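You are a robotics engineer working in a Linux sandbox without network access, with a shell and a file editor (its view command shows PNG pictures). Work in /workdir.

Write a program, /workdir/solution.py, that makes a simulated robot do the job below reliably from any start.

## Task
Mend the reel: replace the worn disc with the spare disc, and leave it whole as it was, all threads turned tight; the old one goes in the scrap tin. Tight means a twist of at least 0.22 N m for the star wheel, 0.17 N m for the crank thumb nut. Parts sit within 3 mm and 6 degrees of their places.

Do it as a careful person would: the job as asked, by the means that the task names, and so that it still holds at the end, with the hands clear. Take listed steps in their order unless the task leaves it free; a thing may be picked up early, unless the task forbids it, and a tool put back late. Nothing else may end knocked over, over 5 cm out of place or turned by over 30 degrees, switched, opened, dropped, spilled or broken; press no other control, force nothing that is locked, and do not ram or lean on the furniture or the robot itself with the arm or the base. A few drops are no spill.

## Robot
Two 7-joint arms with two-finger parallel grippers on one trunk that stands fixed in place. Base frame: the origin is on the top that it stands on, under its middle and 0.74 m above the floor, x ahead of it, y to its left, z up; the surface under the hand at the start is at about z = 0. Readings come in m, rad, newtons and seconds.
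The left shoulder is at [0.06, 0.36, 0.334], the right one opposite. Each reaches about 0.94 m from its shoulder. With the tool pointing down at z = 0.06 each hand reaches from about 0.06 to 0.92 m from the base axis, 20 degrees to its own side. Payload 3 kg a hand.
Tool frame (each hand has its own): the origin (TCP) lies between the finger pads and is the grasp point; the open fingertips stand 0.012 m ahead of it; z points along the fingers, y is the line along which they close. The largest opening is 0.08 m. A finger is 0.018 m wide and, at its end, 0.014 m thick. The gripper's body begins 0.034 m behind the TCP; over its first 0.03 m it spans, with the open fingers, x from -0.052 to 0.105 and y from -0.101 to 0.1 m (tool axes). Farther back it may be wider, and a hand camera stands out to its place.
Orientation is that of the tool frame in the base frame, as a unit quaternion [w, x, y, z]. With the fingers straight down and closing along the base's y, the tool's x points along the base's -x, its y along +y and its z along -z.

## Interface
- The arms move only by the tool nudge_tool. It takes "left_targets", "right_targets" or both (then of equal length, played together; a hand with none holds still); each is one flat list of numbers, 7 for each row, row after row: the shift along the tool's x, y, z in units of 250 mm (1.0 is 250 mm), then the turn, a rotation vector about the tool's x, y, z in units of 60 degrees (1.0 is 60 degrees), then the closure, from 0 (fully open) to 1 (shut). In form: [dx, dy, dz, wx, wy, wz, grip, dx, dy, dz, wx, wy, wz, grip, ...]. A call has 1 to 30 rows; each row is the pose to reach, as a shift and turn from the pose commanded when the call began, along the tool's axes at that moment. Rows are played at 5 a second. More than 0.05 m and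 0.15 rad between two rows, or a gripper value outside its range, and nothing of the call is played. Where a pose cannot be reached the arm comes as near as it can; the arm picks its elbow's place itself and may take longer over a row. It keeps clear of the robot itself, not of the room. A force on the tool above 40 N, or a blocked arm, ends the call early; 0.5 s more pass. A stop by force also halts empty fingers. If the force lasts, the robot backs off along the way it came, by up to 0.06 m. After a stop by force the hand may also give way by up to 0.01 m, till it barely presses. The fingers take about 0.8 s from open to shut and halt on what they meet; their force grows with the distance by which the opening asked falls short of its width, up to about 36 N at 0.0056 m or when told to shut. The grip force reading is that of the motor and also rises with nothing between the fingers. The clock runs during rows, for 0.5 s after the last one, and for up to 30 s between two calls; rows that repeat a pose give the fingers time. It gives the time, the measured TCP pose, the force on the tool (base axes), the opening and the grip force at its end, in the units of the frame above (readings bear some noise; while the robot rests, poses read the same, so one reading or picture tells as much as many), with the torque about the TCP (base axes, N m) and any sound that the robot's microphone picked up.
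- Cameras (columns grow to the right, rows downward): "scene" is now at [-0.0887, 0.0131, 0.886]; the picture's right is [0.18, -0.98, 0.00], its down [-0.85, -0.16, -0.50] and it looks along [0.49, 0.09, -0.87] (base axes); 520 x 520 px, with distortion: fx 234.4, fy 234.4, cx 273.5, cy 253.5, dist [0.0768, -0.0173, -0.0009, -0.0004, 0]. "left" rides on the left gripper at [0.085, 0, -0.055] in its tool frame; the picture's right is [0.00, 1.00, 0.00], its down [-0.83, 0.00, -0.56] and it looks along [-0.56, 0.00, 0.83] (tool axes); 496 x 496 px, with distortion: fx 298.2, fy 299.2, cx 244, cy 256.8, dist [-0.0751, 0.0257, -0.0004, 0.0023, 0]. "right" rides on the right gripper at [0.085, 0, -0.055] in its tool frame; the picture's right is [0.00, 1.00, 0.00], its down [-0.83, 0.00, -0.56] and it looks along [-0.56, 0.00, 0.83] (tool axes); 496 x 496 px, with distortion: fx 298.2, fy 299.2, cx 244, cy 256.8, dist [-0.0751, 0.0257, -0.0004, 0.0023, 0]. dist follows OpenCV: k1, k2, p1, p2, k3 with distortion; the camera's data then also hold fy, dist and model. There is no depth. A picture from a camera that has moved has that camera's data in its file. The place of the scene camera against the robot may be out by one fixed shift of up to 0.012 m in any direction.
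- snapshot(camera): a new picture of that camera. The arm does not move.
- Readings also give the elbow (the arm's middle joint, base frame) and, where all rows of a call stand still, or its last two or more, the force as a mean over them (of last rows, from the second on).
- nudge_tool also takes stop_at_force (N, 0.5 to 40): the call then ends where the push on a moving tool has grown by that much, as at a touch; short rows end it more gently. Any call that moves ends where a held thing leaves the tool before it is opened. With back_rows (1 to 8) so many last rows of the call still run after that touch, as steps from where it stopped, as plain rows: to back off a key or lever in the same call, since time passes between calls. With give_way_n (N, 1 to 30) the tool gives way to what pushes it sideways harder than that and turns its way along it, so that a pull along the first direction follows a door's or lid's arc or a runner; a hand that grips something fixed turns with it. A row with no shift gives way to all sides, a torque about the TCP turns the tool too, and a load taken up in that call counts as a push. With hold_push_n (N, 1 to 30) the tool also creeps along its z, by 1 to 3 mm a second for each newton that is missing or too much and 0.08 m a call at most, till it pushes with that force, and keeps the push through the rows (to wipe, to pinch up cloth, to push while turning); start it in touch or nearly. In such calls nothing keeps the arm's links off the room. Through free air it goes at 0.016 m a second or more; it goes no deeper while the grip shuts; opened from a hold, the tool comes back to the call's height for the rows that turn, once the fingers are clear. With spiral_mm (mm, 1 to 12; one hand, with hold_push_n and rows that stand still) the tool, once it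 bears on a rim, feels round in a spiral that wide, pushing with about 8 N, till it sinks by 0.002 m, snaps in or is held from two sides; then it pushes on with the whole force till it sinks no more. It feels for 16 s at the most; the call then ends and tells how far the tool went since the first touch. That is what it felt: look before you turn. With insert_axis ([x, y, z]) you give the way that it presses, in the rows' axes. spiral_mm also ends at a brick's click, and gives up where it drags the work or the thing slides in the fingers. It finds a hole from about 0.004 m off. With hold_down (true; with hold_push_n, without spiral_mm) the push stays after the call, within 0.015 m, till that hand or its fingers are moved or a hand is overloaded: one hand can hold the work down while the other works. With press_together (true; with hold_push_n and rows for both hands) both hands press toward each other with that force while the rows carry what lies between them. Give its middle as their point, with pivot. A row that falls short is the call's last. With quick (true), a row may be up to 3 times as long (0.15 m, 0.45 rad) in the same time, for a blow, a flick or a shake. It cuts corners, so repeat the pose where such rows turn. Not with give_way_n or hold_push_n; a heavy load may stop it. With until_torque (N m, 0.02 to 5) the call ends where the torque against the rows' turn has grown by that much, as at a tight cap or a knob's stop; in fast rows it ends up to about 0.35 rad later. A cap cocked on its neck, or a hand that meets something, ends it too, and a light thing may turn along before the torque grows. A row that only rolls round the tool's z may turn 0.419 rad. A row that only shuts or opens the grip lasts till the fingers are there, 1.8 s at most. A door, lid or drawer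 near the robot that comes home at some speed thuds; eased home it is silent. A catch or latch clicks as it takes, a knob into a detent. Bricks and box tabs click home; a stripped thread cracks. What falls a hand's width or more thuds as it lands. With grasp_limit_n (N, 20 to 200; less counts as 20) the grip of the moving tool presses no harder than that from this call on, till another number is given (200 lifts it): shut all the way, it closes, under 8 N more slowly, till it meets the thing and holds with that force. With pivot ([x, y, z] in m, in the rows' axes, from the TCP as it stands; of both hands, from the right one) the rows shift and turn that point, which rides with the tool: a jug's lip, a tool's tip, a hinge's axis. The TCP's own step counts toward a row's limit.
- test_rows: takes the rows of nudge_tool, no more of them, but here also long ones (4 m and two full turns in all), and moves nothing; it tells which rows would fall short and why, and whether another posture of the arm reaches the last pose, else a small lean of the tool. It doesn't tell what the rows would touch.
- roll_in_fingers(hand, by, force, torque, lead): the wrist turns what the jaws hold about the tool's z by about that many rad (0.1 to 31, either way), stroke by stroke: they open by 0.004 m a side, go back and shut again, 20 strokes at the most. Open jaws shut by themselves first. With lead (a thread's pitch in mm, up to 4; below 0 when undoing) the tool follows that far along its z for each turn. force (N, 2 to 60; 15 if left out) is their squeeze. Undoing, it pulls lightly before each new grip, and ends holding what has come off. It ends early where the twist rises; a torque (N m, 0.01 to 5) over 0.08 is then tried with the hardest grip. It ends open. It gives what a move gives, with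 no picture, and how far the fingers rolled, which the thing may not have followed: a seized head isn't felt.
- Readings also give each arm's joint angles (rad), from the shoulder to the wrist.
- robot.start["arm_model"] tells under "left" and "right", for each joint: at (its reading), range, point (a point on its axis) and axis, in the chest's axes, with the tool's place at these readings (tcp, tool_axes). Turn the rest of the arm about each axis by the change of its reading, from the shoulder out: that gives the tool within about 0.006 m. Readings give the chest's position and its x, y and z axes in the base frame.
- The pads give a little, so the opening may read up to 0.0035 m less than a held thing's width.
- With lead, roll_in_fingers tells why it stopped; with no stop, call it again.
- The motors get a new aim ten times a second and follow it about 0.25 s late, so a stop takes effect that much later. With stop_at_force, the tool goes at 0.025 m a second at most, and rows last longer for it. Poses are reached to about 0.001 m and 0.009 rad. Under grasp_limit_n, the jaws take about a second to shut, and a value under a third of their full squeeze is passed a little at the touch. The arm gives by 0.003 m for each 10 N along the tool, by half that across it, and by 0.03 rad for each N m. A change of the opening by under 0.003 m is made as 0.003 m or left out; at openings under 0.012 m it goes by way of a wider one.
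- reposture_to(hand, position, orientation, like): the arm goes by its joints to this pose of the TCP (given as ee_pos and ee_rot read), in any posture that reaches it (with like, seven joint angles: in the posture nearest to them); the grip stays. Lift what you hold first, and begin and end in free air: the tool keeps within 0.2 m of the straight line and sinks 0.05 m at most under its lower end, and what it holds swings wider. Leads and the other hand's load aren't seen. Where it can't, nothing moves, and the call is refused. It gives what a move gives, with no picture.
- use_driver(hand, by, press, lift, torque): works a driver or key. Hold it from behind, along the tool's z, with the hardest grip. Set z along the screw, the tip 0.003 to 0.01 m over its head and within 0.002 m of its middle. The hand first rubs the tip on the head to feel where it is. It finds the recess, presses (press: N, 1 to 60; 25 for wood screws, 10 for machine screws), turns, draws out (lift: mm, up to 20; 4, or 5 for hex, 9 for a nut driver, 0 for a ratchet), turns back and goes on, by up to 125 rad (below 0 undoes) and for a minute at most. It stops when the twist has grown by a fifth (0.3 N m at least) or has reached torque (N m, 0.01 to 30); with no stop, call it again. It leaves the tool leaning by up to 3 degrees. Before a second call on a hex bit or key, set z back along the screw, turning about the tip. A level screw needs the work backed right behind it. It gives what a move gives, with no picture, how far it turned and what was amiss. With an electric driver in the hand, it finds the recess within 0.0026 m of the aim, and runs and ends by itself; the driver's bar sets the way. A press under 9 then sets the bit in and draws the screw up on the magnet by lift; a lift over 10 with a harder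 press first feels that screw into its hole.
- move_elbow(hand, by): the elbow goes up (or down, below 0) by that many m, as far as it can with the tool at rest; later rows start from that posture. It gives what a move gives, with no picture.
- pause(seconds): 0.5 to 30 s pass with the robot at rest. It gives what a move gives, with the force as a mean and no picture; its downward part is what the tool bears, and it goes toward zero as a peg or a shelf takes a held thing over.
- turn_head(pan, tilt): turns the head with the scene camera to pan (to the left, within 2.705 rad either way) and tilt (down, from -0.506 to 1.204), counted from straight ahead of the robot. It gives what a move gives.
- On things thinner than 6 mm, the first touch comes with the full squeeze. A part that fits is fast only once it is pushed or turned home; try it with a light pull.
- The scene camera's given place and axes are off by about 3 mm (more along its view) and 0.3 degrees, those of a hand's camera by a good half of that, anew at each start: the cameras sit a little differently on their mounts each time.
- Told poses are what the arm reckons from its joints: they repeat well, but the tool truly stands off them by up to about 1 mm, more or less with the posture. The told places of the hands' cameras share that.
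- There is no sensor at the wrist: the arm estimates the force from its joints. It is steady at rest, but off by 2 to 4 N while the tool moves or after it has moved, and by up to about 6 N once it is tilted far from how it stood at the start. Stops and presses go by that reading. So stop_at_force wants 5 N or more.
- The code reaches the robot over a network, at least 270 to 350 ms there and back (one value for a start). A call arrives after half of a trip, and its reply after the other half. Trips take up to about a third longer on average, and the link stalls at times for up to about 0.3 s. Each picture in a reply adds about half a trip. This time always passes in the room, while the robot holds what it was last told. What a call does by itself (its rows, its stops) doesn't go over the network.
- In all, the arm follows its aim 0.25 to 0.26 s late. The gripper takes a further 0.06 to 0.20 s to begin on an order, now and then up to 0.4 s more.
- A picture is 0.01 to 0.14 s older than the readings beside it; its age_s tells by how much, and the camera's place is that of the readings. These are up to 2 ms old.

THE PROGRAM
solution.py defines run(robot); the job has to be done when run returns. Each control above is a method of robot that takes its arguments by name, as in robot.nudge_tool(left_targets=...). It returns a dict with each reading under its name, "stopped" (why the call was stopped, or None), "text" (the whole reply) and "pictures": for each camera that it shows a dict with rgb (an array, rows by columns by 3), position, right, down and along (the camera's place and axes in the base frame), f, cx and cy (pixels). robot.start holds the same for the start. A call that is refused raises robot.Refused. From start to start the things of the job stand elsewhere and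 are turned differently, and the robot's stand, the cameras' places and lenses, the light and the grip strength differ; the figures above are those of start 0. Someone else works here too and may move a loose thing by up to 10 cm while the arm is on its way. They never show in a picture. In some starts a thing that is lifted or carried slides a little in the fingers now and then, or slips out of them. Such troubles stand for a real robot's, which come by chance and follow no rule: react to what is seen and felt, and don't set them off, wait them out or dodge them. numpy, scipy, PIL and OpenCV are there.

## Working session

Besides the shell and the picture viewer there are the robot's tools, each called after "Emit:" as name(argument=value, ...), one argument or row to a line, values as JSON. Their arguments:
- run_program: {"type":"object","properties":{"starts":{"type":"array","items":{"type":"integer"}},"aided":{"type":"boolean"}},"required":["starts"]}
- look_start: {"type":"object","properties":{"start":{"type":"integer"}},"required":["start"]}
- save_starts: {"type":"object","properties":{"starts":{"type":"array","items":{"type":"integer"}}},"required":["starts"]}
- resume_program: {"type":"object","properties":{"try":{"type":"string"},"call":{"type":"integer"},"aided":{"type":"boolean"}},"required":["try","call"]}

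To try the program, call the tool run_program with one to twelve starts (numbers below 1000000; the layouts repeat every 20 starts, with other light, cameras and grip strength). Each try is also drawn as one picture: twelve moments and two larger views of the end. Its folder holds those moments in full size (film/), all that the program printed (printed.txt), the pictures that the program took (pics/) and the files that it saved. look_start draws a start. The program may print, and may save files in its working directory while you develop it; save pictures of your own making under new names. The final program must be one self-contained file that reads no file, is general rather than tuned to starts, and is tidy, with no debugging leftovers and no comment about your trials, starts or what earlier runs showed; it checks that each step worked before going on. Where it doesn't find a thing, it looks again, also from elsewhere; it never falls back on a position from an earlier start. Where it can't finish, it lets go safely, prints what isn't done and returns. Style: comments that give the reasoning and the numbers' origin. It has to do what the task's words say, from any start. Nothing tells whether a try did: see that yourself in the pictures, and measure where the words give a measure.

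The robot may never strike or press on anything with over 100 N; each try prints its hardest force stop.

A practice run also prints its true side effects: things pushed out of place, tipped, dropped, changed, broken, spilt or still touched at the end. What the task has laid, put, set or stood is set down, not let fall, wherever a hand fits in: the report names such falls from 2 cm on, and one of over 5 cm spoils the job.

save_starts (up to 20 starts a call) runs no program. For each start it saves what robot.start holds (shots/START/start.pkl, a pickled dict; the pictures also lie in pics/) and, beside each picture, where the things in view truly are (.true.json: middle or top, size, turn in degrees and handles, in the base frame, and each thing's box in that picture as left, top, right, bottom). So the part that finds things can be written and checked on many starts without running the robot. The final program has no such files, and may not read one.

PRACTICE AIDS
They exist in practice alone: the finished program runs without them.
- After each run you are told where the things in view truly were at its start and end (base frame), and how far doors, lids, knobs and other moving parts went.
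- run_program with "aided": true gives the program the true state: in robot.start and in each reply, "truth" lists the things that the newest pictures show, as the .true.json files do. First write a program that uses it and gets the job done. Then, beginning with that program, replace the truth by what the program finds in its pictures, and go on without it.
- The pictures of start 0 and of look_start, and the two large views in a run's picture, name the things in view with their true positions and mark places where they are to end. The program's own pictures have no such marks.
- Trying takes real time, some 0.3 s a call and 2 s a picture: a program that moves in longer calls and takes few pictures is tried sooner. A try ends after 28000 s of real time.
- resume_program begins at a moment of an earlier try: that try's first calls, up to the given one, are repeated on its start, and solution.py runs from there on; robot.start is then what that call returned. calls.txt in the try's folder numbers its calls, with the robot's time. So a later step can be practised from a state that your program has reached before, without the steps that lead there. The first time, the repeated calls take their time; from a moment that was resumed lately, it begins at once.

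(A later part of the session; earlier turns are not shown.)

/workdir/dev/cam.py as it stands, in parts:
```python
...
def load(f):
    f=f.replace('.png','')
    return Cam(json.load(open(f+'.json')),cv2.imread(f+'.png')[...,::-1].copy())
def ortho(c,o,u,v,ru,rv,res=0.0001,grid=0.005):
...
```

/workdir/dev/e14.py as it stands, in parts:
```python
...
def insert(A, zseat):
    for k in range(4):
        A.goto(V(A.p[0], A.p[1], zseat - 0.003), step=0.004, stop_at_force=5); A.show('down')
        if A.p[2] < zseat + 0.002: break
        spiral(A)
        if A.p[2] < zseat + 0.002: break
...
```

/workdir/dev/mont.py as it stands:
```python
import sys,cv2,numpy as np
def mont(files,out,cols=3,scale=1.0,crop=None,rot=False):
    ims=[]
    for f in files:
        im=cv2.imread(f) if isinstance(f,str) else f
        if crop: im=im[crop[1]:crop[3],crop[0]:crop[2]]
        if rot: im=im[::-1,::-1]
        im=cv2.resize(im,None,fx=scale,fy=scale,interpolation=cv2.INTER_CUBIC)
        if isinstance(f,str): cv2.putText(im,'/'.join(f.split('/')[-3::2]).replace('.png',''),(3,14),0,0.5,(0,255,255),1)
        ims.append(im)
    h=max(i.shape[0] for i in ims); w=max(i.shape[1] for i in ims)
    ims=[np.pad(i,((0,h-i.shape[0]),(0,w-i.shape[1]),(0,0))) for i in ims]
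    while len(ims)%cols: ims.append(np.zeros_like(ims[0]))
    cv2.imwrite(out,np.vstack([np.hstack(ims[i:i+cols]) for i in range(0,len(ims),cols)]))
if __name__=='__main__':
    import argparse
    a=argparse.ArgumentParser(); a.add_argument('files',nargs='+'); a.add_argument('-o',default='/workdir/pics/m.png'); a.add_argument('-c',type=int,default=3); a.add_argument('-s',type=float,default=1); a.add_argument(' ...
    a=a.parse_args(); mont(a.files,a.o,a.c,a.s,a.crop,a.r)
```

Emit:
resume_program(
  try="019_start0",
  call=208,
  aided=true,
)

```text
start 0: the program ran to its end; ended at 676 s after 114 calls; force stops 0; side effects: troll nut is still touched; picture: runs/020_start0/film.png
truly, at the start (base frame, m): spare disc middle [0.291, -0.066, 0.005], turned 71.0 degrees; drag cover middle [0.352, 0.1, 0.115], turned -90.0 degrees; reel crank middle [0.352, 0.087, 0.18], turned -90.0 degrees; star wheel middle [0.352, 0.098, 0.154], turned -90.0 degrees; crank thumb nut middle [0.352, 0.1, 0.177], turned -90.0 degrees; troll scrap top [0.417, -0.176, 0.004], turned -106.0 degrees; leaflet middle [0.576, 0.19, 0.133], turned -92.0 degrees; scrap tin middle [0.417, -0.176, 0.014], turned -106.0 degrees
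truly, at the end (base frame, m): spare disc middle [0.291, -0.066, 0.005], turned 71.0 degrees; drag cover middle [0.352, 0.1, 0.115], turned -90.0 degrees; spacer sleeve middle [0.352, 0.1, 0.141], turned -90.0 degrees; reel crank middle [0.351, 0.087, 0.18], turned -91.0 degrees; star wheel middle [0.352, 0.098, 0.154], turned -90.0 degrees; crank thumb nut middle [0.352, 0.1, 0.177], turned 9.0 degrees; troll scrap top [0.417, -0.176, 0.004], turned -106.0 degrees; leaflet middle [0.576, 0.19, 0.133], turned -92.0 degrees; scrap tin middle [0.417, -0.176, 0.014], turned -106.0 degrees
6.2  
        nut 12.0 [0.169, 0.185] crank -90.0
step t646 p 352.2 101.0 182.9 e -0.3 0.5 0.0 yaw 111.8 dy 0.8 F 1.1 3.3 0.9 Tz 0.19 w 24.1 ff 36.6  
step t647 p 352.4 100.4 182.9 e -0.1 -0.1 0.0 yaw 108.8 dy 0.8 F -0.1 2.6 -0.2 Tz 0.18 w 24.1 ff 36.0  
        nut 11.0 [0.169, 0.185] crank -90.0
step t649 p 352.4 100.4 182.9 e -0.1 -0.1 0.0 yaw 105.7 dy 0.7 F -0.3 -0.7 -1.0 Tz 0.23 w 24.1 ff 35.8  
step t650 p 352.4 100.4 182.9 e -0.1 -0.1 0.0 yaw 102.8 dy 0.8 F -1.0 0.9 0.5 Tz 0.17 w 24.1 ff 36.3  
        nut 11.0 [0.169, 0.185] crank -90.0
step t652 p 352.5 100.4 182.9 e 0.0 -0.1 0.0 yaw 99.5 dy 0.5 F -0.4 0.6 -0.1 Tz 0.16 w 24.1 ff 36.0  
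step t654 p 352.4 100.6 182.9 e -0.1 0.1 0.0 yaw 96.6 dy 0.6 F 0.3 2.4 -0.4 Tz 0.13 w 24.1 ff 36.4  
        nut 11.0 [0.169, 0.185] crank -91.0
step t655 p 352.4 100.6 182.9 e -0.1 0.1 0.0 yaw 93.6 dy 0.6 F 0.2 0.8 0.3 Tz 0.0 w 24.1 ff 36.0  
step t657 p 352.5 100.6 182.9 e 0.0 0.1 0.0 yaw 90.5 dy 0.5 F -1.1 0.2 1.6 Tz 0.14 w 24.1 ff 36.2  
        nut 11.0 [0.169, 0.185] crank -91.0
step t659 p 352.5 100.8 182.9 e 0.0 0.3 0.0 yaw 87.6 dy 0.6 F -0.7 0.7 1.7 Tz 0.22 w 23.7 ff 35.8  
step t660 p 352.5 100.7 183.0 e 0.0 0.2 0.1 yaw 84.6 dy 0.6 F -0.5 0.0 0.1 Tz 0.08 w 23.7 ff 35.7  
        nut 11.0 [0.169, 0.185] crank -91.0
step t662 p 352.6 100.8 183.0 e 0.1 0.3 0.1 yaw 81.4 dy 0.4 F 0.1 1.1 1.3 Tz 0.08 w 23.7 ff 36.0  
step t663 p 352.6 100.8 183.1 e 0.1 0.3 0.2 yaw 79.1 dy 1.1 F 0.6 0.4 0.4 Tz 0.4 w 23.3 ff 35.8  
        nut 11.0 [0.169, 0.185] crank -91.0
step t665 p 352.6 100.9 183.1 e 0.1 0.4 0.2 yaw 75.8 dy 0.8 F 1.1 0.9 0.7 Tz 0.41 w 23.7 ff 35.7  
step t666 p 352.7 101.0 183.1 e 0.2 0.5 0.2 yaw 72.8 dy 0.8 F 0.4 1.3 1.1 Tz 0.37 w 23.7 ff 35.8  
        nut 10.0 [0.169, 0.185] crank -91.0
step t668 p 352.8 101.0 183.1 e 0.3 0.5 0.2 yaw 69.6 dy 0.6 F 1.8 -0.3 0.9 Tz 0.24 w 23.7 ff 36.3  
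step t669 p 352.6 100.5 183.1 e 0.1 0.0 0.2 yaw 66.7 dy 0.7 F 0.7 1.0 -0.5 Tz 0.35 w 23.7 ff 36.2  
        nut 10.0 [0.169, 0.185] crank -91.0
step t671 p 352.6 100.5 183.1 e 0.1 0.0 0.2 yaw 63.8 dy 0.8 F -0.5 0.4 1.3 Tz 0.43 w 24.1 ff 35.8  
step t672 p 352.6 100.5 183.1 e 0.1 0.0 0.2 yaw 60.7 dy 0.7 F 0.9 -0.1 -0.6 Tz 0.19 w 24.1 ff 35.9  
        nut 10.0 [0.169, 0.185] crank -91.0
step t674 p 352.7 100.5 183.1 e 0.2 0.0 0.2 yaw 57.7 dy 0.7 F 0.3 -0.1 1.2 Tz 0.02 w 24.1 ff 36.0  
step t676 p 352.7 100.6 183.1 e 0.2 0.1 0.2 yaw 54.5 dy 0.5 F 0.2 -0.4 0.7 Tz 0.08 w 24.1 ff 36.7  
        nut 9.0 [0.169, 0.185] crank -91.0
```

```bash
cd /workdir; cut -c1-400 runs/020_start0/printed.txt | sed 's/ p .* yaw/ yaw/; s/ ff .*//'
```

```text
regrip t538 yaw 126.0 dy -0.0 F -1.1 -0.9 0.0 Tz -0.13 w 24.1
step t539 yaw 123.6 dy 0.6 F -0.4 1.9 -0.3 Tz -0.06 w 24.1
step t540 yaw 120.4 dy 0.4 F 0.0 -0.5 -1.0 Tz 0.1 w 24.1
step t542 yaw 117.7 dy 0.7 F -0.1 1.4 -0.9 Tz 0.1 w 24.1
step t543 yaw 115.0 dy 1.0 F -0.4 1.5 -0.2 Tz 0.25 w 24.1
        nut 19.0 [0.169, 0.185] crank -90.0
regrip t548 yaw 115.3 dy 0.3 F -0.5 0.2 1.5 Tz -0.11 w 24.1
rolled t563 yaw 77.0 dy 0.0 F -0.4 0.1 0.5 Tz -0.06 w 38.1
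-0.15, -0.06]
right_opening: 0.0381
right_finger_force: 0.0
right_joint angles: [0.948, 0.202, 0.058, 2.227, -0.019, 0.712, -0.325]
right_elbow: [0.1401, -0.2401, 0.6269]
chest position: [0.0001, -0.0001, 0.334]
chest axes: [[1.0, 0.0, 0.0], [0.0, 1.0, 0.0], [0.0, 0.0, 1.0]]
head pan, tilt: [0.182, 1.049]
fingers rolled: 0.541
strokes: 2
stopped: the twist at the wrist rose to the torque asked for [('left_mean force', [0.74, -1.85, -0.5]), ('right_mean force', [-0.4, 0.18, 0.51]), ('fingers rolled', 0.541), ('strokes', 2)]
        nut 19.0 [0.169, 0.185] crank -90.0
regrip t568 yaw 90.1 dy 0.1 F -1.3 1.8 1.3 Tz -0.3 w 23.7
step t569 yaw 91.1 dy -0.4 F -1.4 2.0 -0.1 Tz -0.51 w 23.7
step t570 yaw 92.4 dy -0.6 F -0.2 -0.2 -0.2 Tz -0.33 w 23.7
step t572 yaw 94.0 dy -0.5 F -0.6 1.0 -0.2 Tz -0.28 w 23.7
step t573 yaw 95.8 dy -0.2 F 0.3 0.4 0.6 Tz -0.37 w 23.7
        nut 24.0 [0.169, 0.185] crank -90.0
step t575 yaw 97.3 dy -0.2 F -0.6 1.0 0.2 Tz -0.34 w 23.7
step t576 yaw 99.1 dy 0.1 F -1.3 0.6 0.9 Tz -0.11 w 23.7
step t578 yaw 100.6 dy 0.1 F 0.5 1.6 -0.3 Tz -0.3 w 23.7
step t579 yaw 102.1 dy 0.1 F -0.9 0.6 -0.1 Tz -0.23 w 23.7
        nut 30.0 [0.169, 0.185] crank -90.0
step t580 yaw 103.6 dy 0.1 F -0.3 0.5 -1.1 Tz -0.15 w 23.7
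step t582 yaw 105.1 dy 0.1 F 0.6 0.4 0.1 Tz -0.11 w 23.7
step t583 yaw 106.4 dy -0.1 F 0.6 0.3 0.1 Tz -0.06 w 23.7
step t584 yaw 108.2 dy 0.2 F -0.2 -0.7 -0.7 Tz -0.09 w 23.7
        nut 36.0 [0.169, 0.185] crank -90.0
step t586 yaw 109.7 dy 0.2 F -0.8 0.7 1.3 Tz -0.07 w 23.7
step t588 yaw 111.0 dy 0.0 F -0.5 0.7 0.4 Tz -0.17 w 23.7
step t589 yaw 112.4 dy -0.1 F -1.1 -0.1 -0.8 Tz -0.1 w 23.7
step t590 yaw 114.0 dy -0.0 F -1.7 -0.8 -0.6 Tz -0.1 w 23.7
        nut 42.0 [0.169, 0.185] crank -90.0
regrip t595 yaw 126.3 dy 0.3 F -0.4 0.4 0.7 Tz -0.08 w 24.1
step t596 yaw 123.4 dy 0.4 F 0.0 1.4 -0.5 Tz -0.11 w 24.1
step t597 yaw 120.3 dy 0.3 F 0.2 0.9 -0.9 Tz -0.07 w 24.1
        nut 36.0 [0.169, 0.185] crank -90.0
step t599 yaw 117.3 dy 0.3 F -0.6 -0.1 0.0 Tz 0.12 w 24.1
step t600 yaw 114.3 dy 0.3 F 0.3 0.2 0.5 Tz 0.12 w 24.1
        nut 30.0 [0.169, 0.185] crank -90.0
step t602 yaw 111.6 dy 0.6 F -0.4 -0.5 1.4 Tz 0.07 w 24.1
step t604 yaw 108.4 dy 0.4 F 0.6 -0.1 -0.8 Tz 0.07 w 24.1
        nut 26.0 [0.169, 0.185] crank -90.0
step t606 yaw 105.5 dy 0.5 F 0.7 0.6 -0.1 Tz 0.04 w 24.1
step t607 yaw 102.5 dy 0.5 F -0.3 0.0 0.1 Tz 0.12 w 23.7
        nut 25.0 [0.169, 0.185] crank -90.0
step t609 yaw 99.5 dy 0.5 F 1.4 -1.4 0.1 Tz 0.26 w 23.7
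step t610 yaw 96.6 dy 0.6 F 1.6 0.8 0.0 Tz 0.13 w 23.7
        nut 24.0 [0.169, 0.185] crank -90.0
step t612 yaw 93.6 dy 0.6 F 0.8 -0.1 0.5 Tz 0.07 w 23.7
step t613 yaw 90.5 dy 0.5 F -0.1 -0.4 -1.1 Tz 0.18 w 23.3
        nut 21.0 [0.169, 0.185] crank -90.0
step t615 yaw 87.7 dy 0.7 F 0.5 0.5 -1.1 Tz 0.15 w 23.3
step t616 yaw 84.8 dy 0.8 F 2.4 0.9 0.3 Tz 0.26 w 23.3
        nut 16.0 [0.169, 0.185] crank -90.0
step t618 yaw 81.7 dy 0.7 F 1.4 0.9 -0.2 Tz 0.25 w 23.7
step t620 yaw 78.7 dy 0.7 F 0.9 -0.2 -0.5 Tz 0.3 w 23.7
        nut 16.0 [0.169, 0.185] crank -90.0
step t621 yaw 75.8 dy 0.8 F -0.7 0.8 0.5 Tz 0.17 w 23.7
step t623 yaw 72.9 dy 0.9 F -0.2 -1.4 0.7 Tz 0.34 w 23.7
        nut 16.0 [0.169, 0.185] crank -90.0
step t624 yaw 69.8 dy 0.8 F -1.2 -0.2 -0.7 Tz 0.4 w 24.1
step t626 yaw 66.7 dy 0.7 F 0.0 -1.4 -0.3 Tz 0.41 w 24.1
        nut 15.0 [0.169, 0.185] crank -90.0
step t628 yaw 63.5 dy 0.5 F 0.1 0.0 0.3 Tz 0.29 w 24.1
step t629 yaw 60.8 dy 0.8 F 0.4 -0.7 -1.1 Tz 0.15 w 24.1
        nut 15.0 [0.169, 0.185] crank -90.0
step t631 yaw 57.5 dy 0.5 F 0.1 0.7 0.0 Tz 0.1 w 24.1
step t632 yaw 54.4 dy 0.4 F -1.6 -0.7 1.3 Tz 0.18 w 24.1
        nut 15.0 [0.169, 0.185] crank -90.0
regrip t638 yaw 126.1 dy 0.1 F -2.0 1.2 1.2 Tz 0.01 w 23.3
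step t639 yaw 124.2 dy 1.2 F 1.4 0.4 2.1 Tz 0.35 w 23.7
step t640 yaw 120.8 dy 0.8 F -0.2 0.7 0.7 Tz 0.33 w 23.7
        nut 12.0 [0.169, 0.185] crank -90.0
step t642 yaw 117.6 dy 0.6 F -0.6 0.6 1.5 Tz 0.23 w 23.7
step t644 yaw 114.7 dy 0.7 F 1.4 1.3 -0.2 Tz 0.16 w 23.7
        nut 12.0 [0.169, 0.185] crank -90.0
step t646 yaw 111.8 dy 0.8 F 1.1 3.3 0.9 Tz 0.19 w 24.1
step t647 yaw 108.8 dy 0.8 F -0.1 2.6 -0.2 Tz 0.18 w 24.1
        nut 11.0 [0.169, 0.185] crank -90.0
step t649 yaw 105.7 dy 0.7 F -0.3 -0.7 -1.0 Tz 0.23 w 24.1
step t650 yaw 102.8 dy 0.8 F -1.0 0.9 0.5 Tz 0.17 w 24.1
        nut 11.0 [0.169, 0.185] crank -90.0
step t652 yaw 99.5 dy 0.5 F -0.4 0.6 -0.1 Tz 0.16 w 24.1
step t654 yaw 96.6 dy 0.6 F 0.3 2.4 -0.4 Tz 0.13 w 24.1
        nut 11.0 [0.169, 0.185] crank -91.0
step t655 yaw 93.6 dy 0.6 F 0.2 0.8 0.3 Tz 0.0 w 24.1
step t657 yaw 90.5 dy 0.5 F -1.1 0.2 1.6 Tz 0.14 w 24.1
        nut 11.0 [0.169, 0.185] crank -91.0
step t659 yaw 87.6 dy 0.6 F -0.7 0.7 1.7 Tz 0.22 w 23.7
step t660 yaw 84.6 dy 0.6 F -0.5 0.0 0.1 Tz 0.08 w 23.7
        nut 11.0 [0.169, 0.185] crank -91.0
step t662 yaw 81.4 dy 0.4 F 0.1 1.1 1.3 Tz 0.08 w 23.7
step t663 yaw 79.1 dy 1.1 F 0.6 0.4 0.4 Tz 0.4 w 23.3
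        nut 11.0 [0.169, 0.185] crank -91.0
step t665 yaw 75.8 dy 0.8 F 1.1 0.9 0.7 Tz 0.41 w 23.7
step t666 yaw 72.8 dy 0.8 F 0.4 1.3 1.1 Tz 0.37 w 23.7
        nut 10.0 [0.169, 0.185] crank -91.0
step t668 yaw 69.6 dy 0.6 F 1.8 -0.3 0.9 Tz 0.24 w 23.7
step t669 yaw 66.7 dy 0.7 F 0.7 1.0 -0.5 Tz 0.35 w 23.7
        nut 10.0 [0.169, 0.185] crank -91.0
step t671 yaw 63.8 dy 0.8 F -0.5 0.4 1.3 Tz 0.43 w 24.1
step t672 yaw 60.7 dy 0.7 F 0.9 -0.1 -0.6 Tz 0.19 w 24.1
        nut 10.0 [0.169, 0.185] crank -91.0
step t674 yaw 57.7 dy 0.7 F 0.3 -0.1 1.2 Tz 0.02 w 24.1
step t676 yaw 54.5 dy 0.5 F 0.2 -0.4 0.7 Tz 0.08 w 24.1
        nut 9.0 [0.169, 0.185] crank -91.0
```

```bash
cd /workdir; python - <<'E'
import sys; sys.path.insert(0,'dev')
from cam import *; from mont import mont
c=load('runs/016_start0/pics/375_right.png'); o=[0.352,0.1]
# reel frame: u toward knob (-y), v toward foot (+x)
ims=[ortho(c,o+[z],[0,-1,0],[1,0,0],(-0.1,0.1),(-0.07,0.14),res=0.0003,grid=0.01) for z in (0.012,0.087)]
c=load('runs/011_start0/pics/278_right.png')
ims.append(ortho(c,o+[0],[-1,0,0],[0,0,1],(-0.13,0.08),(-0.02,0.19),res=0.0003,grid=0.01))
mont(ims,'pics/m.png',3)
E
ls runs/004_start0/pics/*.png runs/003_start0/pics/*.png runs/005_start0/pics/*.png | tr '\n' ' '; python dev/mont.py runs/003_start0/pics/{009,011,014,019}_left.png runs/004_start0/pics/{002,004,010,013}_left.png -c 4 -o pics/m2.png
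```

```text
runs/003_start0/pics/000_left.png runs/003_start0/pics/000_right.png runs/003_start0/pics/000_scene.png runs/003_start0/pics/002_left.png runs/003_start0/pics/004_left.png runs/003_start0/pics/007_left.png runs/003_start0/pics/009_left.png runs/003_start0/pics/011_left.png runs/003_start0/pics/014_left.png runs/003_start0/pics/019_left.png runs/004_start0/pics/000_left.png runs/004_start0/pics/000_right.png runs/004_start0/pics/000_scene.png runs/004_start0/pics/002_left.png runs/004_start0/pics/004_left.png runs/004_start0/pics/010_left.png runs/004_start0/pics/013_left.png runs/004_start0/pics/021_right.png runs/004_start0/pics/023_right.png runs/004_start0/pics/024_left.png runs/004_start0/pics/027_right.png runs/004_start0/pics/028_left.png runs/004_start0/pics/030_right.png runs/005_start0/pics/000_left.png runs/005_start0/pics/000_right.png runs/005_start0/pics/000_scene.png runs/005_start0/pics/009_left.png runs/005_start0/pics/010_right.png runs/005_start0/pics/053_left.png runs/005_start0/pics/054_right.png 
```

View /workdir/pics/m.png

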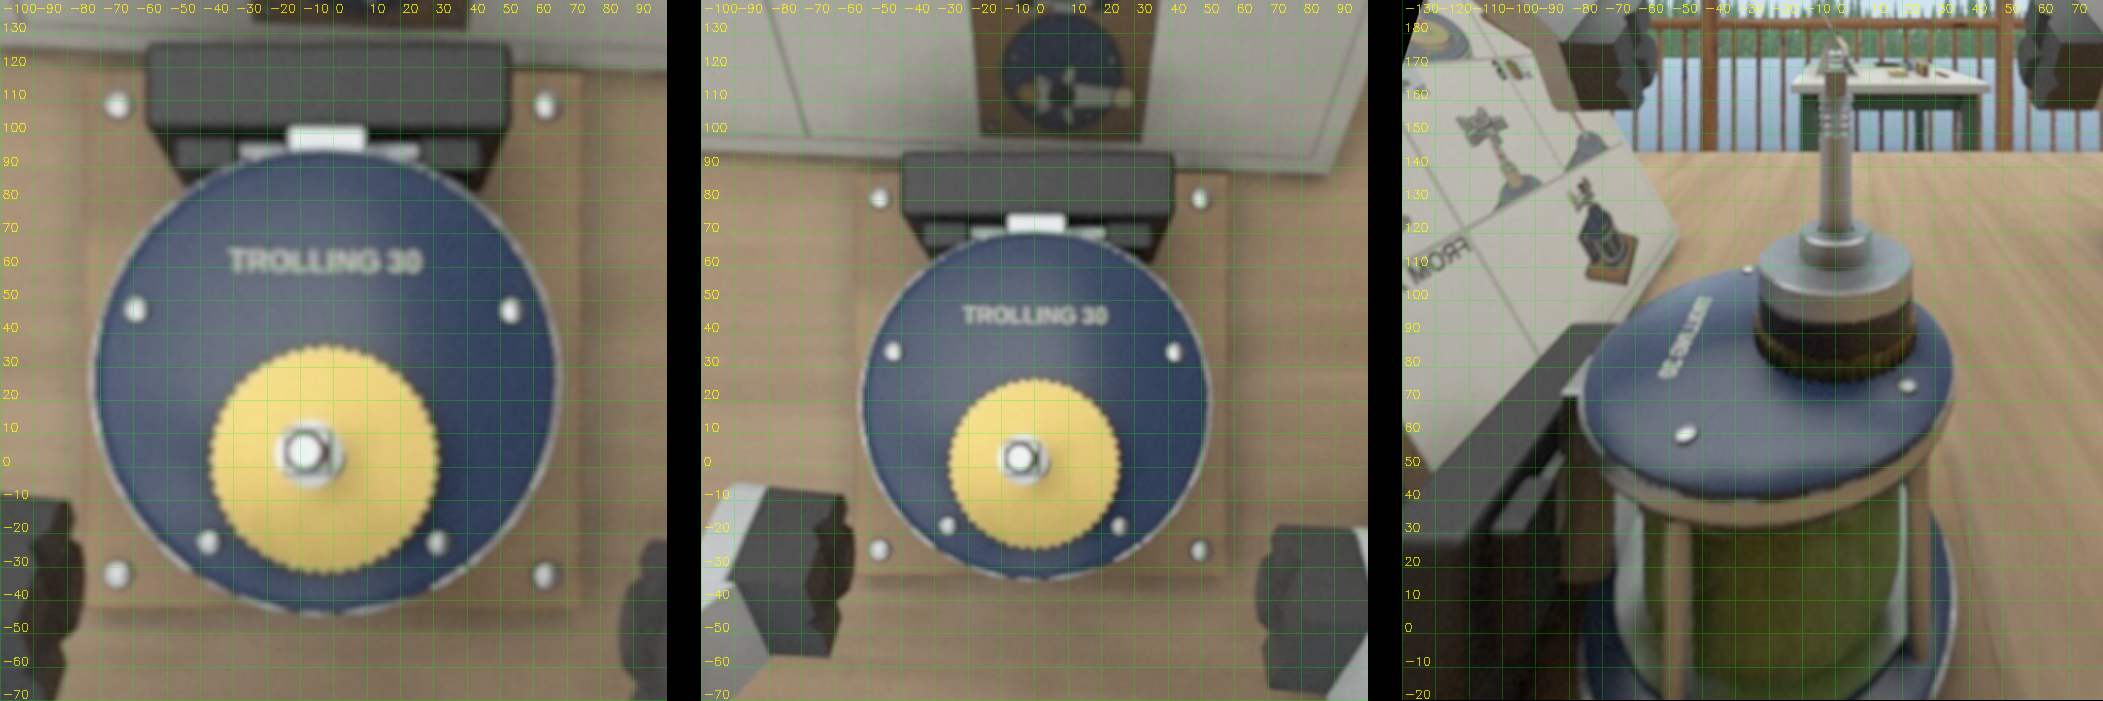

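View /workdir/pics/m2.png

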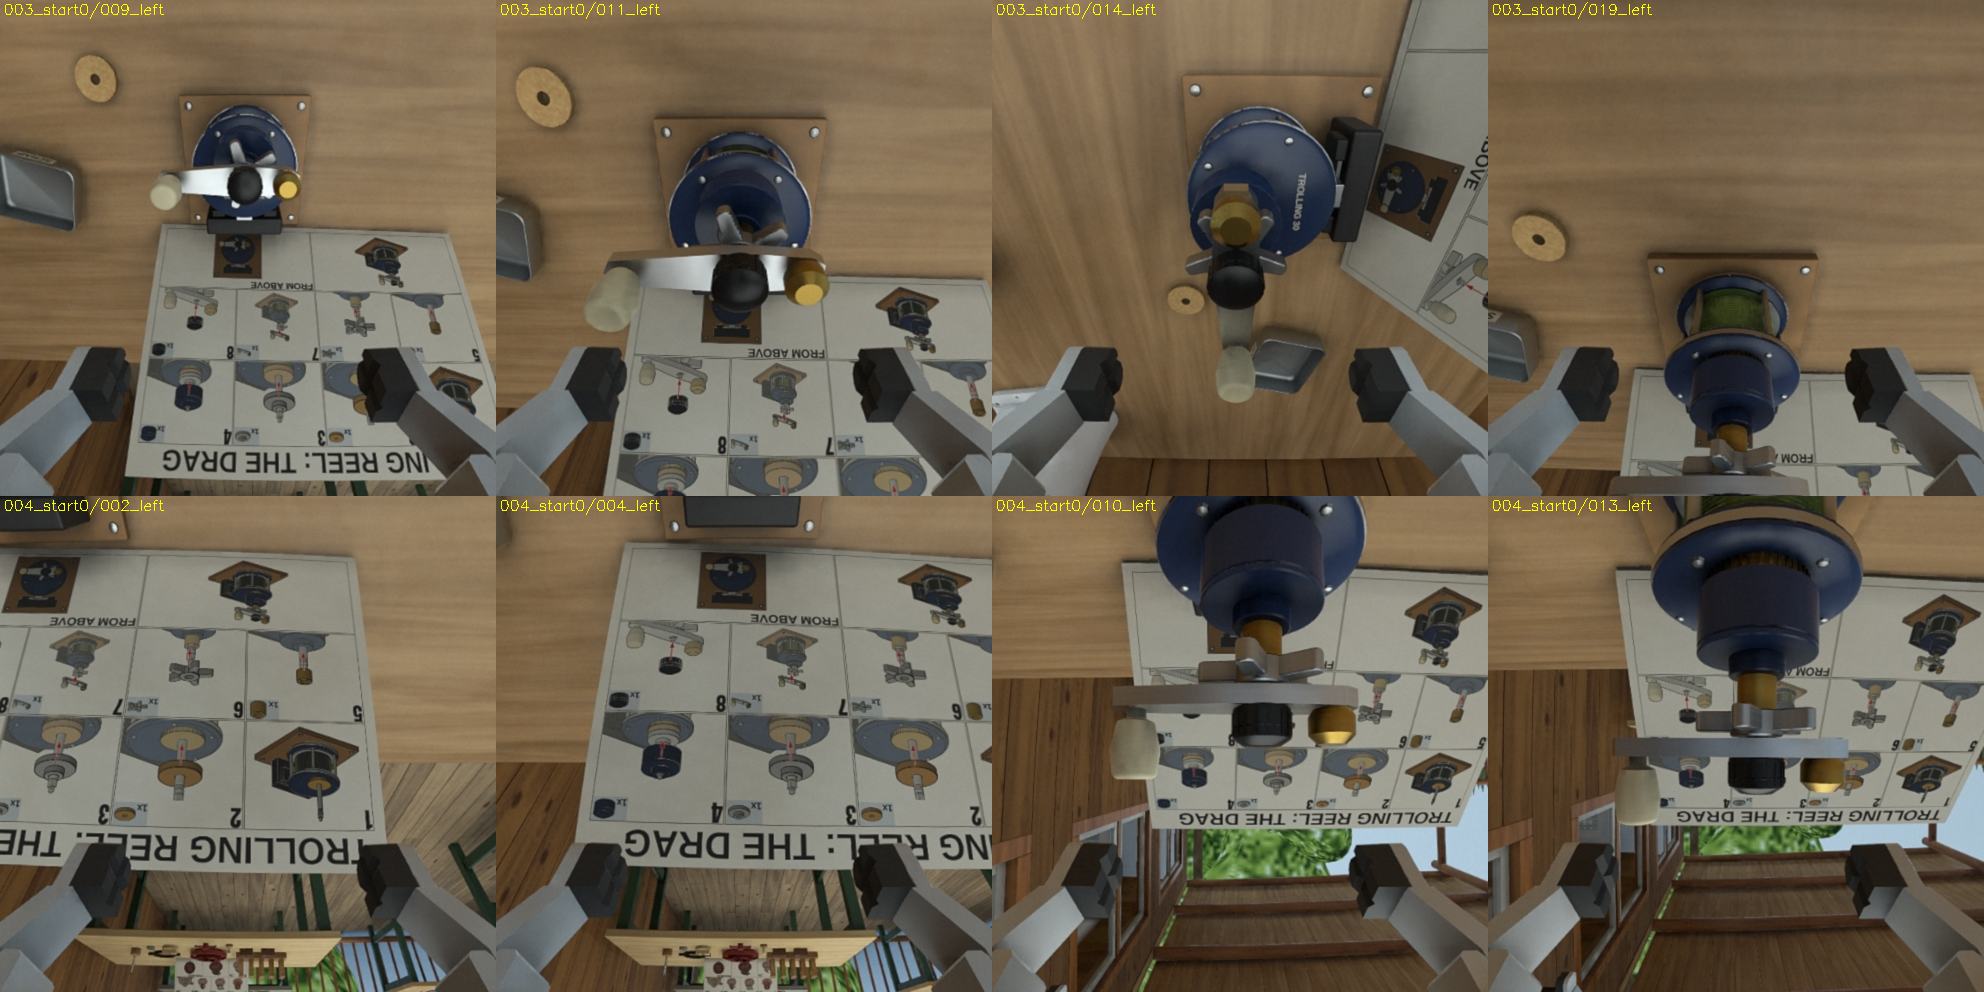

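```bash
mkdir -p /workdir/src; cd /workdir/src; cat > a_head.py <<'E'
"""Mend the trolling reel: swap the worn drag disc for the spare and build the reel up again.

The stack on the shaft is, from the top: thumb nut, crank, star wheel, sleeve, cover, pressure
plate, worn disc. The right hand takes these off one by one and stands them on the bench, lays the
worn disc in the tin, and puts the spare disc and the others back in reverse order.

Lengths are in m and angles in degrees, except in the outline models, which are drawn in mm.
"""
from dataclasses import dataclass

import cv2
import numpy as np
from scipy.spatial.transform import Rotation

MM = 0.001
UP = np.array([0.0, 0.0, 1.0])


class Trouble(Exception):
    """A step did not work; the text says which."""


class Slipped(Trouble):
    """The part in the hand has left the fingers."""


def spin(angle):
    """Rotation about the vertical, counter-clockwise from above."""
    return Rotation.from_euler('z', angle, degrees=True).as_matrix()


def wrap(angle, period=360.0):
    return (angle + period / 2) % period - period / 2


def bearing(v):
    return float(np.degrees(np.arctan2(v[1], v[0])))


def hand_axes(heading, tilt=0.0):
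    """Tool axes with the camera on the side `heading`, the fingers leaning `tilt` that way."""
    lean = Rotation.from_euler('y', tilt, degrees=True).as_matrix()
    return spin(heading) @ np.diag([1.0, -1.0, -1.0]) @ lean


def heading_of(axes):
    return bearing(axes[:, 1]) + 90.0


def circle(x, y, radius, count=24):
    a = np.arange(count) * 2 * np.pi / count
    return np.c_[x + radius * np.cos(a), y + radius * np.sin(a)]


def box(x0, x1, y0, y1):
    return np.array([[x0, y0], [x1, y0], [x1, y1], [x0, y1]], float)


# ---------------------------------------------------------------------------------------------
# The things. Sizes and heights are measured on the reel; its frame has the origin on the bench
# under the shaft, x toward the crank's knob and y toward the black foot.

STUD_TOP = 0.176    # tip of the shaft
PITCH = 1.25 * MM   # of both threads, right-handed
HOVER = 0.31        # the hand travels at this height; the leaflet, the tallest thing, is 0.265
TIN_FLOOR = 0.004
# The palm would meet the tip of the shaft before upright fingers reach the lowest four parts.
# Leaning this much it passes the shaft by 20 mm and still clears the bench.
LEAN = 45.0


@dataclass(frozen=True, eq=False)
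class Thing:
    name: str
    solids: list            # (footprint in mm, top in mm), for keeping clear of it
    seat: float = 0.0       # height of its underside on the reel
    width: float = 0.0      # what the jaws read on it
    opening: float = 0.0    # jaws while passing it
    hold: float = 0.0       # height of the pads' middle over its underside
    tilt: float = 0.0       # lean of the hand that fits it
    aside: float = 0.0      # its axis lies this far along the jaws' line from their middle
    period: float = 0.0     # it looks the same after this turn; 0 for round things
    twist: float = 0.0      # its direction less the hand's heading when gripped

    def anchor(self, tilt):
        """Middle of the underside, in tool axes, when well gripped. The pads' middle is 3 mm
        ahead of the TCP."""
        return np.array([0.0, self.aside, 3 * MM]) + hand_axes(0, tilt).T @ (-self.hold * UP)


def round_solid(radius, top):
    return [(circle(0, 0, radius), top)]


# Upright pads reach 9 mm below their middle and leaning ones 12.8 mm, so each `hold` leaves 1 to
# 3 mm to whatever the part rests on.
NUT = Thing('thumb nut', round_solid(13, 16), 0.169, 0.024, 0.033, 0.012)
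CRANK = Thing('crank', [(box(-41, 66, -11, 11), 23), (circle(55, 0, 11), 38)],
              0.161, 0.022, 0.036, 0.0105, period=360)
# One pad takes an arm's tip (28 mm out) and the other sits in the notch opposite (18 mm out).
# That grip locks by its shape, whereas a grip on two tips slides off under torque.
STAR = Thing('star wheel', round_solid(29, 11), 0.149, 0.045, 0.076, 0.0105,
             aside=-5 * MM, period=72, twist=-90)
SLEEVE = Thing('sleeve', round_solid(9, 16), 0.133, 0.017, 0.032, 0.012)
COVER = Thing('cover', round_solid(28, 36), 0.097, 0.055, 0.070, 0.015, LEAN)
PLATE = Thing('pressure plate', round_solid(23, 16), 0.105, 0.045, 0.060, 0.0138, LEAN)
WORN = Thing('worn disc', round_solid(23, 9), 0.096, 0.045, 0.060, 0.0138, LEAN)
SPARE = Thing('spare disc', round_solid(23, 9), 0.096, 0.045, 0.060, 0.0138, LEAN)
STACK = (NUT, CRANK, STAR, SLEEVE, COVER, PLATE, WORN)

REEL = Thing('reel', [(box(-75, 75, -45, 117), 14), (circle(0, 18, 54), 89),
                      (box(-45, 45, 60, 100), 92), (circle(0, 0, 26), 96), (circle(0, 0, 6), 176)],
             period=360)
TIN = Thing('scrap tin', [(box(x0, x1, y0, y1), 28) for x0, x1, y0, y1 in (
    (-55, 55, -45, -42), (-55, 55, 42, 45), (-55, -52, -45, 45), (52, 55, -45, 45))], period=180)
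# The leaflet stands as a tent, 420 mm long, 193 mm deep and 265 mm high.
LEAFLET = Thing('leaflet', [(box(-212, 212, -98 * k / 8, 98 * k / 8), 268 * (9 - k) / 8)
                            for k in range(1, 9)], period=180)


@dataclass
class Place:
    """Where a thing is: the middle of its underside, and its direction."""
    at: np.ndarray
    yaw: float = 0.0


@dataclass
class Held:
    """What the hand carries: its underside in tool axes, its direction against the heading."""
    part: Thing
    anchor: np.ndarray
    twist: float
    tilt: float


E
cat > b_arm.py <<'E'
# ---------------------------------------------------------------------------------------------
# Moving the arm

class Arm:
    """One arm. Rows count from the pose last commanded, which the robot does not tell, and under
    load that is not the measured one; so it is kept here, as `p` and `axes`."""

    def __init__(self, robot, side):
        self.robot, self.side, self.reply = robot, side, robot.start
        self.p, self.axes = self.measured()
        self.grip = 0.0
        model = robot.start['arm_model'][side]
        chest = np.array(robot.start['chest position'])
        self.rest = np.array(model['at'])
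        self.limits = np.array(model['range'])
        self.joints = np.array(model['point']) + chest
        self.hinges = np.array(model['axis']) / np.linalg.norm(model['axis'], axis=1)[:, None]
        self.rest_tcp = np.array(model['tcp']) + chest
        self.rest_axes = Rotation.from_matrix(np.array(model['tool_axes']).T).as_matrix()

    def read(self, name):
        return self.reply[f'{self.side}_{name}']

    def measured(self):
        w, x, y, z = self.read('ee_rot')
        return np.array(self.read('ee_pos')), Rotation.from_quat([x, y, z, w]).as_matrix()

    def forward(self, angles):
        """TCP, tool axes, and a point on and the direction of each joint's axis."""
        turn, shift, points, hinges = np.eye(3), np.zeros(3), [], []
        for joint, hinge, angle in zip(self.joints, self.hinges, angles - self.rest):
            points.append(turn @ joint + shift)
            hinges.append(turn @ hinge)
            step = cv2.Rodrigues(hinges[-1] * angle)[0]
            turn, shift = step @ turn, step @ (shift - points[-1]) + points[-1]
        return turn @ self.rest_tcp + shift, turn @ self.rest_axes, np.array(points), np.array(hinges)

    def easy_heading(self, p):
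        """The heading at which the last joint is in the middle of its range."""
        return bearing(p - self.joints[0]) + 225.0

    def posture(self, p, axes, angles=None):
        """Elbow-up joint angles for a pose, 0.15 rad inside their limits; None if there are none."""
        low, high = self.limits[:, 0] + 0.15, self.limits[:, 1] - 0.15
        if angles is None:
            roll = self.limits[6].mean() - np.radians(wrap(heading_of(axes) - self.easy_heading(p)))
            angles = np.array([np.radians(bearing(p - self.joints[0])), 0.1, 0, 2.1, 0, 1.0, roll])
        for step in range(70):
            tcp, now, points, hinges = self.forward(angles)
            miss = np.r_[p - tcp, 0.3 * cv2.Rodrigues(axes @ now.T)[0].ravel()]
            jacobian = np.r_[np.cross(hinges, tcp - points).T, 0.3 * hinges.T]
            inverse = jacobian.T @ np.linalg.inv(jacobian @ jacobian.T + 1e-4 * np.eye(6))
            change = inverse @ miss
            if step < 45:
                # The spare freedom keeps the elbow over the arm and the joints off their limits.
                wish = 0.5 * (np.maximum(0, low + 0.3 - angles) - np.maximum(0, angles - high + 0.3))
                wish[2] -= 0.3 * angles[2]
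                change += wish - inverse @ jacobian @ wish
            angles = np.clip(angles + change * min(1, 0.4 / (np.abs(change).max() + 1e-9)), low, high)
        return angles if np.linalg.norm(miss) < 0.5 * MM else None

    def rows(self, poses):
        return [float(v) for p, axes, grip in poses for v in np.r_[
            self.axes.T @ (p - self.p) / 0.25,
            Rotation.from_matrix(self.axes.T @ axes).as_rotvec() / (np.pi / 3), grip]]

    def play(self, poses, **options):
        """Go through (TCP, axes, grip) poses; False if one of the options ended that early."""
        for first in range(0, len(poses), 30):
            batch = poses[first:first + 30]
            self.reply = self.robot.nudge_tool(**{f'{self.side}_targets': self.rows(batch)}, **options)
            goal, axes, self.grip = batch[-1]
            stop = self.reply['stopped']
            if not stop:
                self.p, self.axes = goal, axes
                if np.linalg.norm(self.measured()[0] - goal) > 0.008:
                    self.p, self.axes = self.measured()
                    raise Trouble('the arm fell short of a pose')
                continue
            if "row's line" in stop:
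                way = (goal - self.p) / (np.linalg.norm(goal - self.p) + 1e-9)
                self.p = self.p + way * (way @ (self.measured()[0] - self.p))
            else:
                self.p, self.axes = self.measured()
            if 'left the tool' in stop:
                raise Slipped('a part slipped out of the fingers')
            if not options or 'limit' in stop:
                raise Trouble(f'the arm was {stop}')
            return False
        return True

    def line(self, p, step):
        count = max(1, int(np.ceil(np.linalg.norm(p - self.p) / step)))
        return [(self.p + (p - self.p) * i / count, self.axes, self.grip) for i in range(1, count + 1)]

    def move(self, p):
        """Straight through free air. The arm lags by a row, so the last one is given twice."""
        poses = self.line(p, 0.04)
        self.play(poses + poses[-1:])

    def feel(self, z, force=5.0):
        """Straight up or down to height z; False if something was met on the way."""
        return self.play(self.line(np.r_[self.p[:2], z], 4 * MM), stop_at_force=force)

    def rise(self, z=HOVER):
        if self.p[2] < z - MM:
            self.move(np.r_[self.p[:2], z])

    def jaws(self, opening):
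        self.play([(self.p, self.axes, 1 - opening / 0.08)])
        return self.read('opening')

    def swing(self, p, axes, angles):
        """To a pose by the joints. This also ends any drift of the elbow and of the kept pose."""
        x, y, z, w = Rotation.from_matrix(axes).as_quat().tolist()
        try:
            self.reply = self.robot.reposture_to(
                hand=self.side, position=p.tolist(), orientation=[w, x, y, z], like=angles.tolist())
        except self.robot.Refused:
            return False
        there = not self.reply['stopped'] and np.linalg.norm(self.measured()[0] - p) < 0.005
        self.p, self.axes = (p, axes) if there else self.measured()
        return there

    def can_reach(self, p):
        """Whether the way straight to p is clear of the robot's own body and limits."""
        rows = self.rows(self.line(p, 0.04))
        return 'every row is in reach' in self.robot.test_rows(**{f'{self.side}_targets': rows})['text']

    def roll(self, angle):
        """Round the tool's own upright axis, where rows may be 24 degrees."""
        count = int(np.ceil(abs(angle) / 23))
        return [(self.p, spin(angle * i / count) @ self.axes, self.grip) for i in range(1, count + 1)]

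    def orbit(self, centre, angle, step=8.0):
        """Round an upright thread through `centre`, following its pitch."""
        poses = []
        for a in np.linspace(0, angle, int(np.ceil(abs(angle) / step)) + 1)[1:]:
            p = centre + spin(a) @ (self.p - centre) + UP * PITCH * a / 360
            poses.append((p, spin(a) @ self.axes, self.grip))
        return poses


# ---------------------------------------------------------------------------------------------
# Keeping clear of things

def block(xs, ys, zs, step):
    """Points on the faces of a box given in mm."""
    grid = np.stack(np.meshgrid(*[np.linspace(a, b, int(np.ceil((b - a) / step)) + 1)
                                  for a, b in (xs, ys, zs)]), -1).reshape(-1, 3)
    return grid[((grid == grid.min(0)) | (grid == grid.max(0))).any(1)] * MM


# The gripper's body in tool axes, from its data sheet and from pictures of it: palm, motor
# housing, box, camera with its bracket, and wrist.
BODY = np.vstack([block((-21, 21), (-102, 102), (-64, -34), 10),
                  block((-33, 33), (-102, 102), (-105, -64), 14),
                  block((-53, -28), (-35, 35), (-86, -47), 10),
                  block((74, 114), (-24, 24), (-86, -49), 10),
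                  block((30, 80), (-24, 24), (-90, -68), 12),
                  block((-46, 46), (-46, 46), (-200, -105), 16)])


def hand_points(opening):
    """The hand in tool axes. A finger is 14 mm thick at the pad and stands 26 mm out higher up."""
    finger = []
    for z in np.arange(12, -37, -4.0):
        out = np.interp(-z, [4, 25], [14.5, 26])
        finger += [(x, y, z) for x in (-9.5, -3, 3, 9.5) for y in np.linspace(0, out, 5)]
    finger = np.array(finger) * MM + [0, opening / 2, 0]
    return np.vstack([finger, finger * [1, -1, 1], BODY])


def footprints(thing, place):
    return [(outline * MM @ spin(place.yaw)[:2, :2].T + place.at[:2], place.at[2] + top * MM)
            for outline, top in thing.solids]


class HeightMap:
    """The height of whatever stands on the bench, grown by a margin. The hand comes down from
    above, so a pose that is over the map has a clear way to it as well."""
    CELL, CORNER, SIZE = 2 * MM, np.array([-0.3, -0.8]), 800
    # The robot's post and the feet of its two arms, with the left arm's shoulder.
    ROBOT = [(circle(0, 0, 0.06), 1.0), (circle(0.06, 0.36, 0.14), 0.45), (circle(0.06, -0.36, 0.12), 0.2)]

    def __init__(self, places, margin):
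        self.top = np.full((self.SIZE, self.SIZE), -1.0, np.float32)
        solids = self.ROBOT + [s for thing, place in places.items() for s in footprints(thing, place)]
        for outline, top in sorted(solids, key=lambda solid: solid[1]):
            cv2.fillPoly(self.top, [self.cells(outline)], float(top + margin / 2))
        across = 2 * round(margin / self.CELL) + 1
        self.top = cv2.dilate(self.top, cv2.getStructuringElement(cv2.MORPH_ELLIPSE, (across, across)))

    def cells(self, points):
        return np.clip(np.rint((points[..., :2] - self.CORNER) / self.CELL), 0, self.SIZE - 1).astype(np.int32)

    def clears(self, points):
        cells = self.cells(points)
        return bool((points[:, 2] > self.top[cells[:, 1], cells[:, 0]]).all())

    def room(self, spots):
        """Distance from each spot to the nearest thing."""
        cells = self.cells(spots)
        away = cv2.distanceTransform((self.top < 0).astype(np.uint8), cv2.DIST_L2, 5)
        return away[cells[:, 1], cells[:, 0]] * self.CELL


def arm_points(arm, angles):
    """The underside of the wrist and of the forearm's outer half, taken as 75 mm in radius."""
    joints = arm.forward(angles)[2]
    spine = np.vstack([np.linspace((joints[3] + joints[4]) / 2, joints[4], 6),
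                       np.linspace(joints[4], joints[6], 4)])
    shell = np.vstack([np.c_[circle(0, 0, r, 12), np.full(12, -np.sqrt(0.075 ** 2 - r ** 2))]
                       for r in (0.0, 0.04, 0.065, 0.075)])
    return (spine[:, None] + shell).reshape(-1, 3)


E
```

```text
(no output)
```

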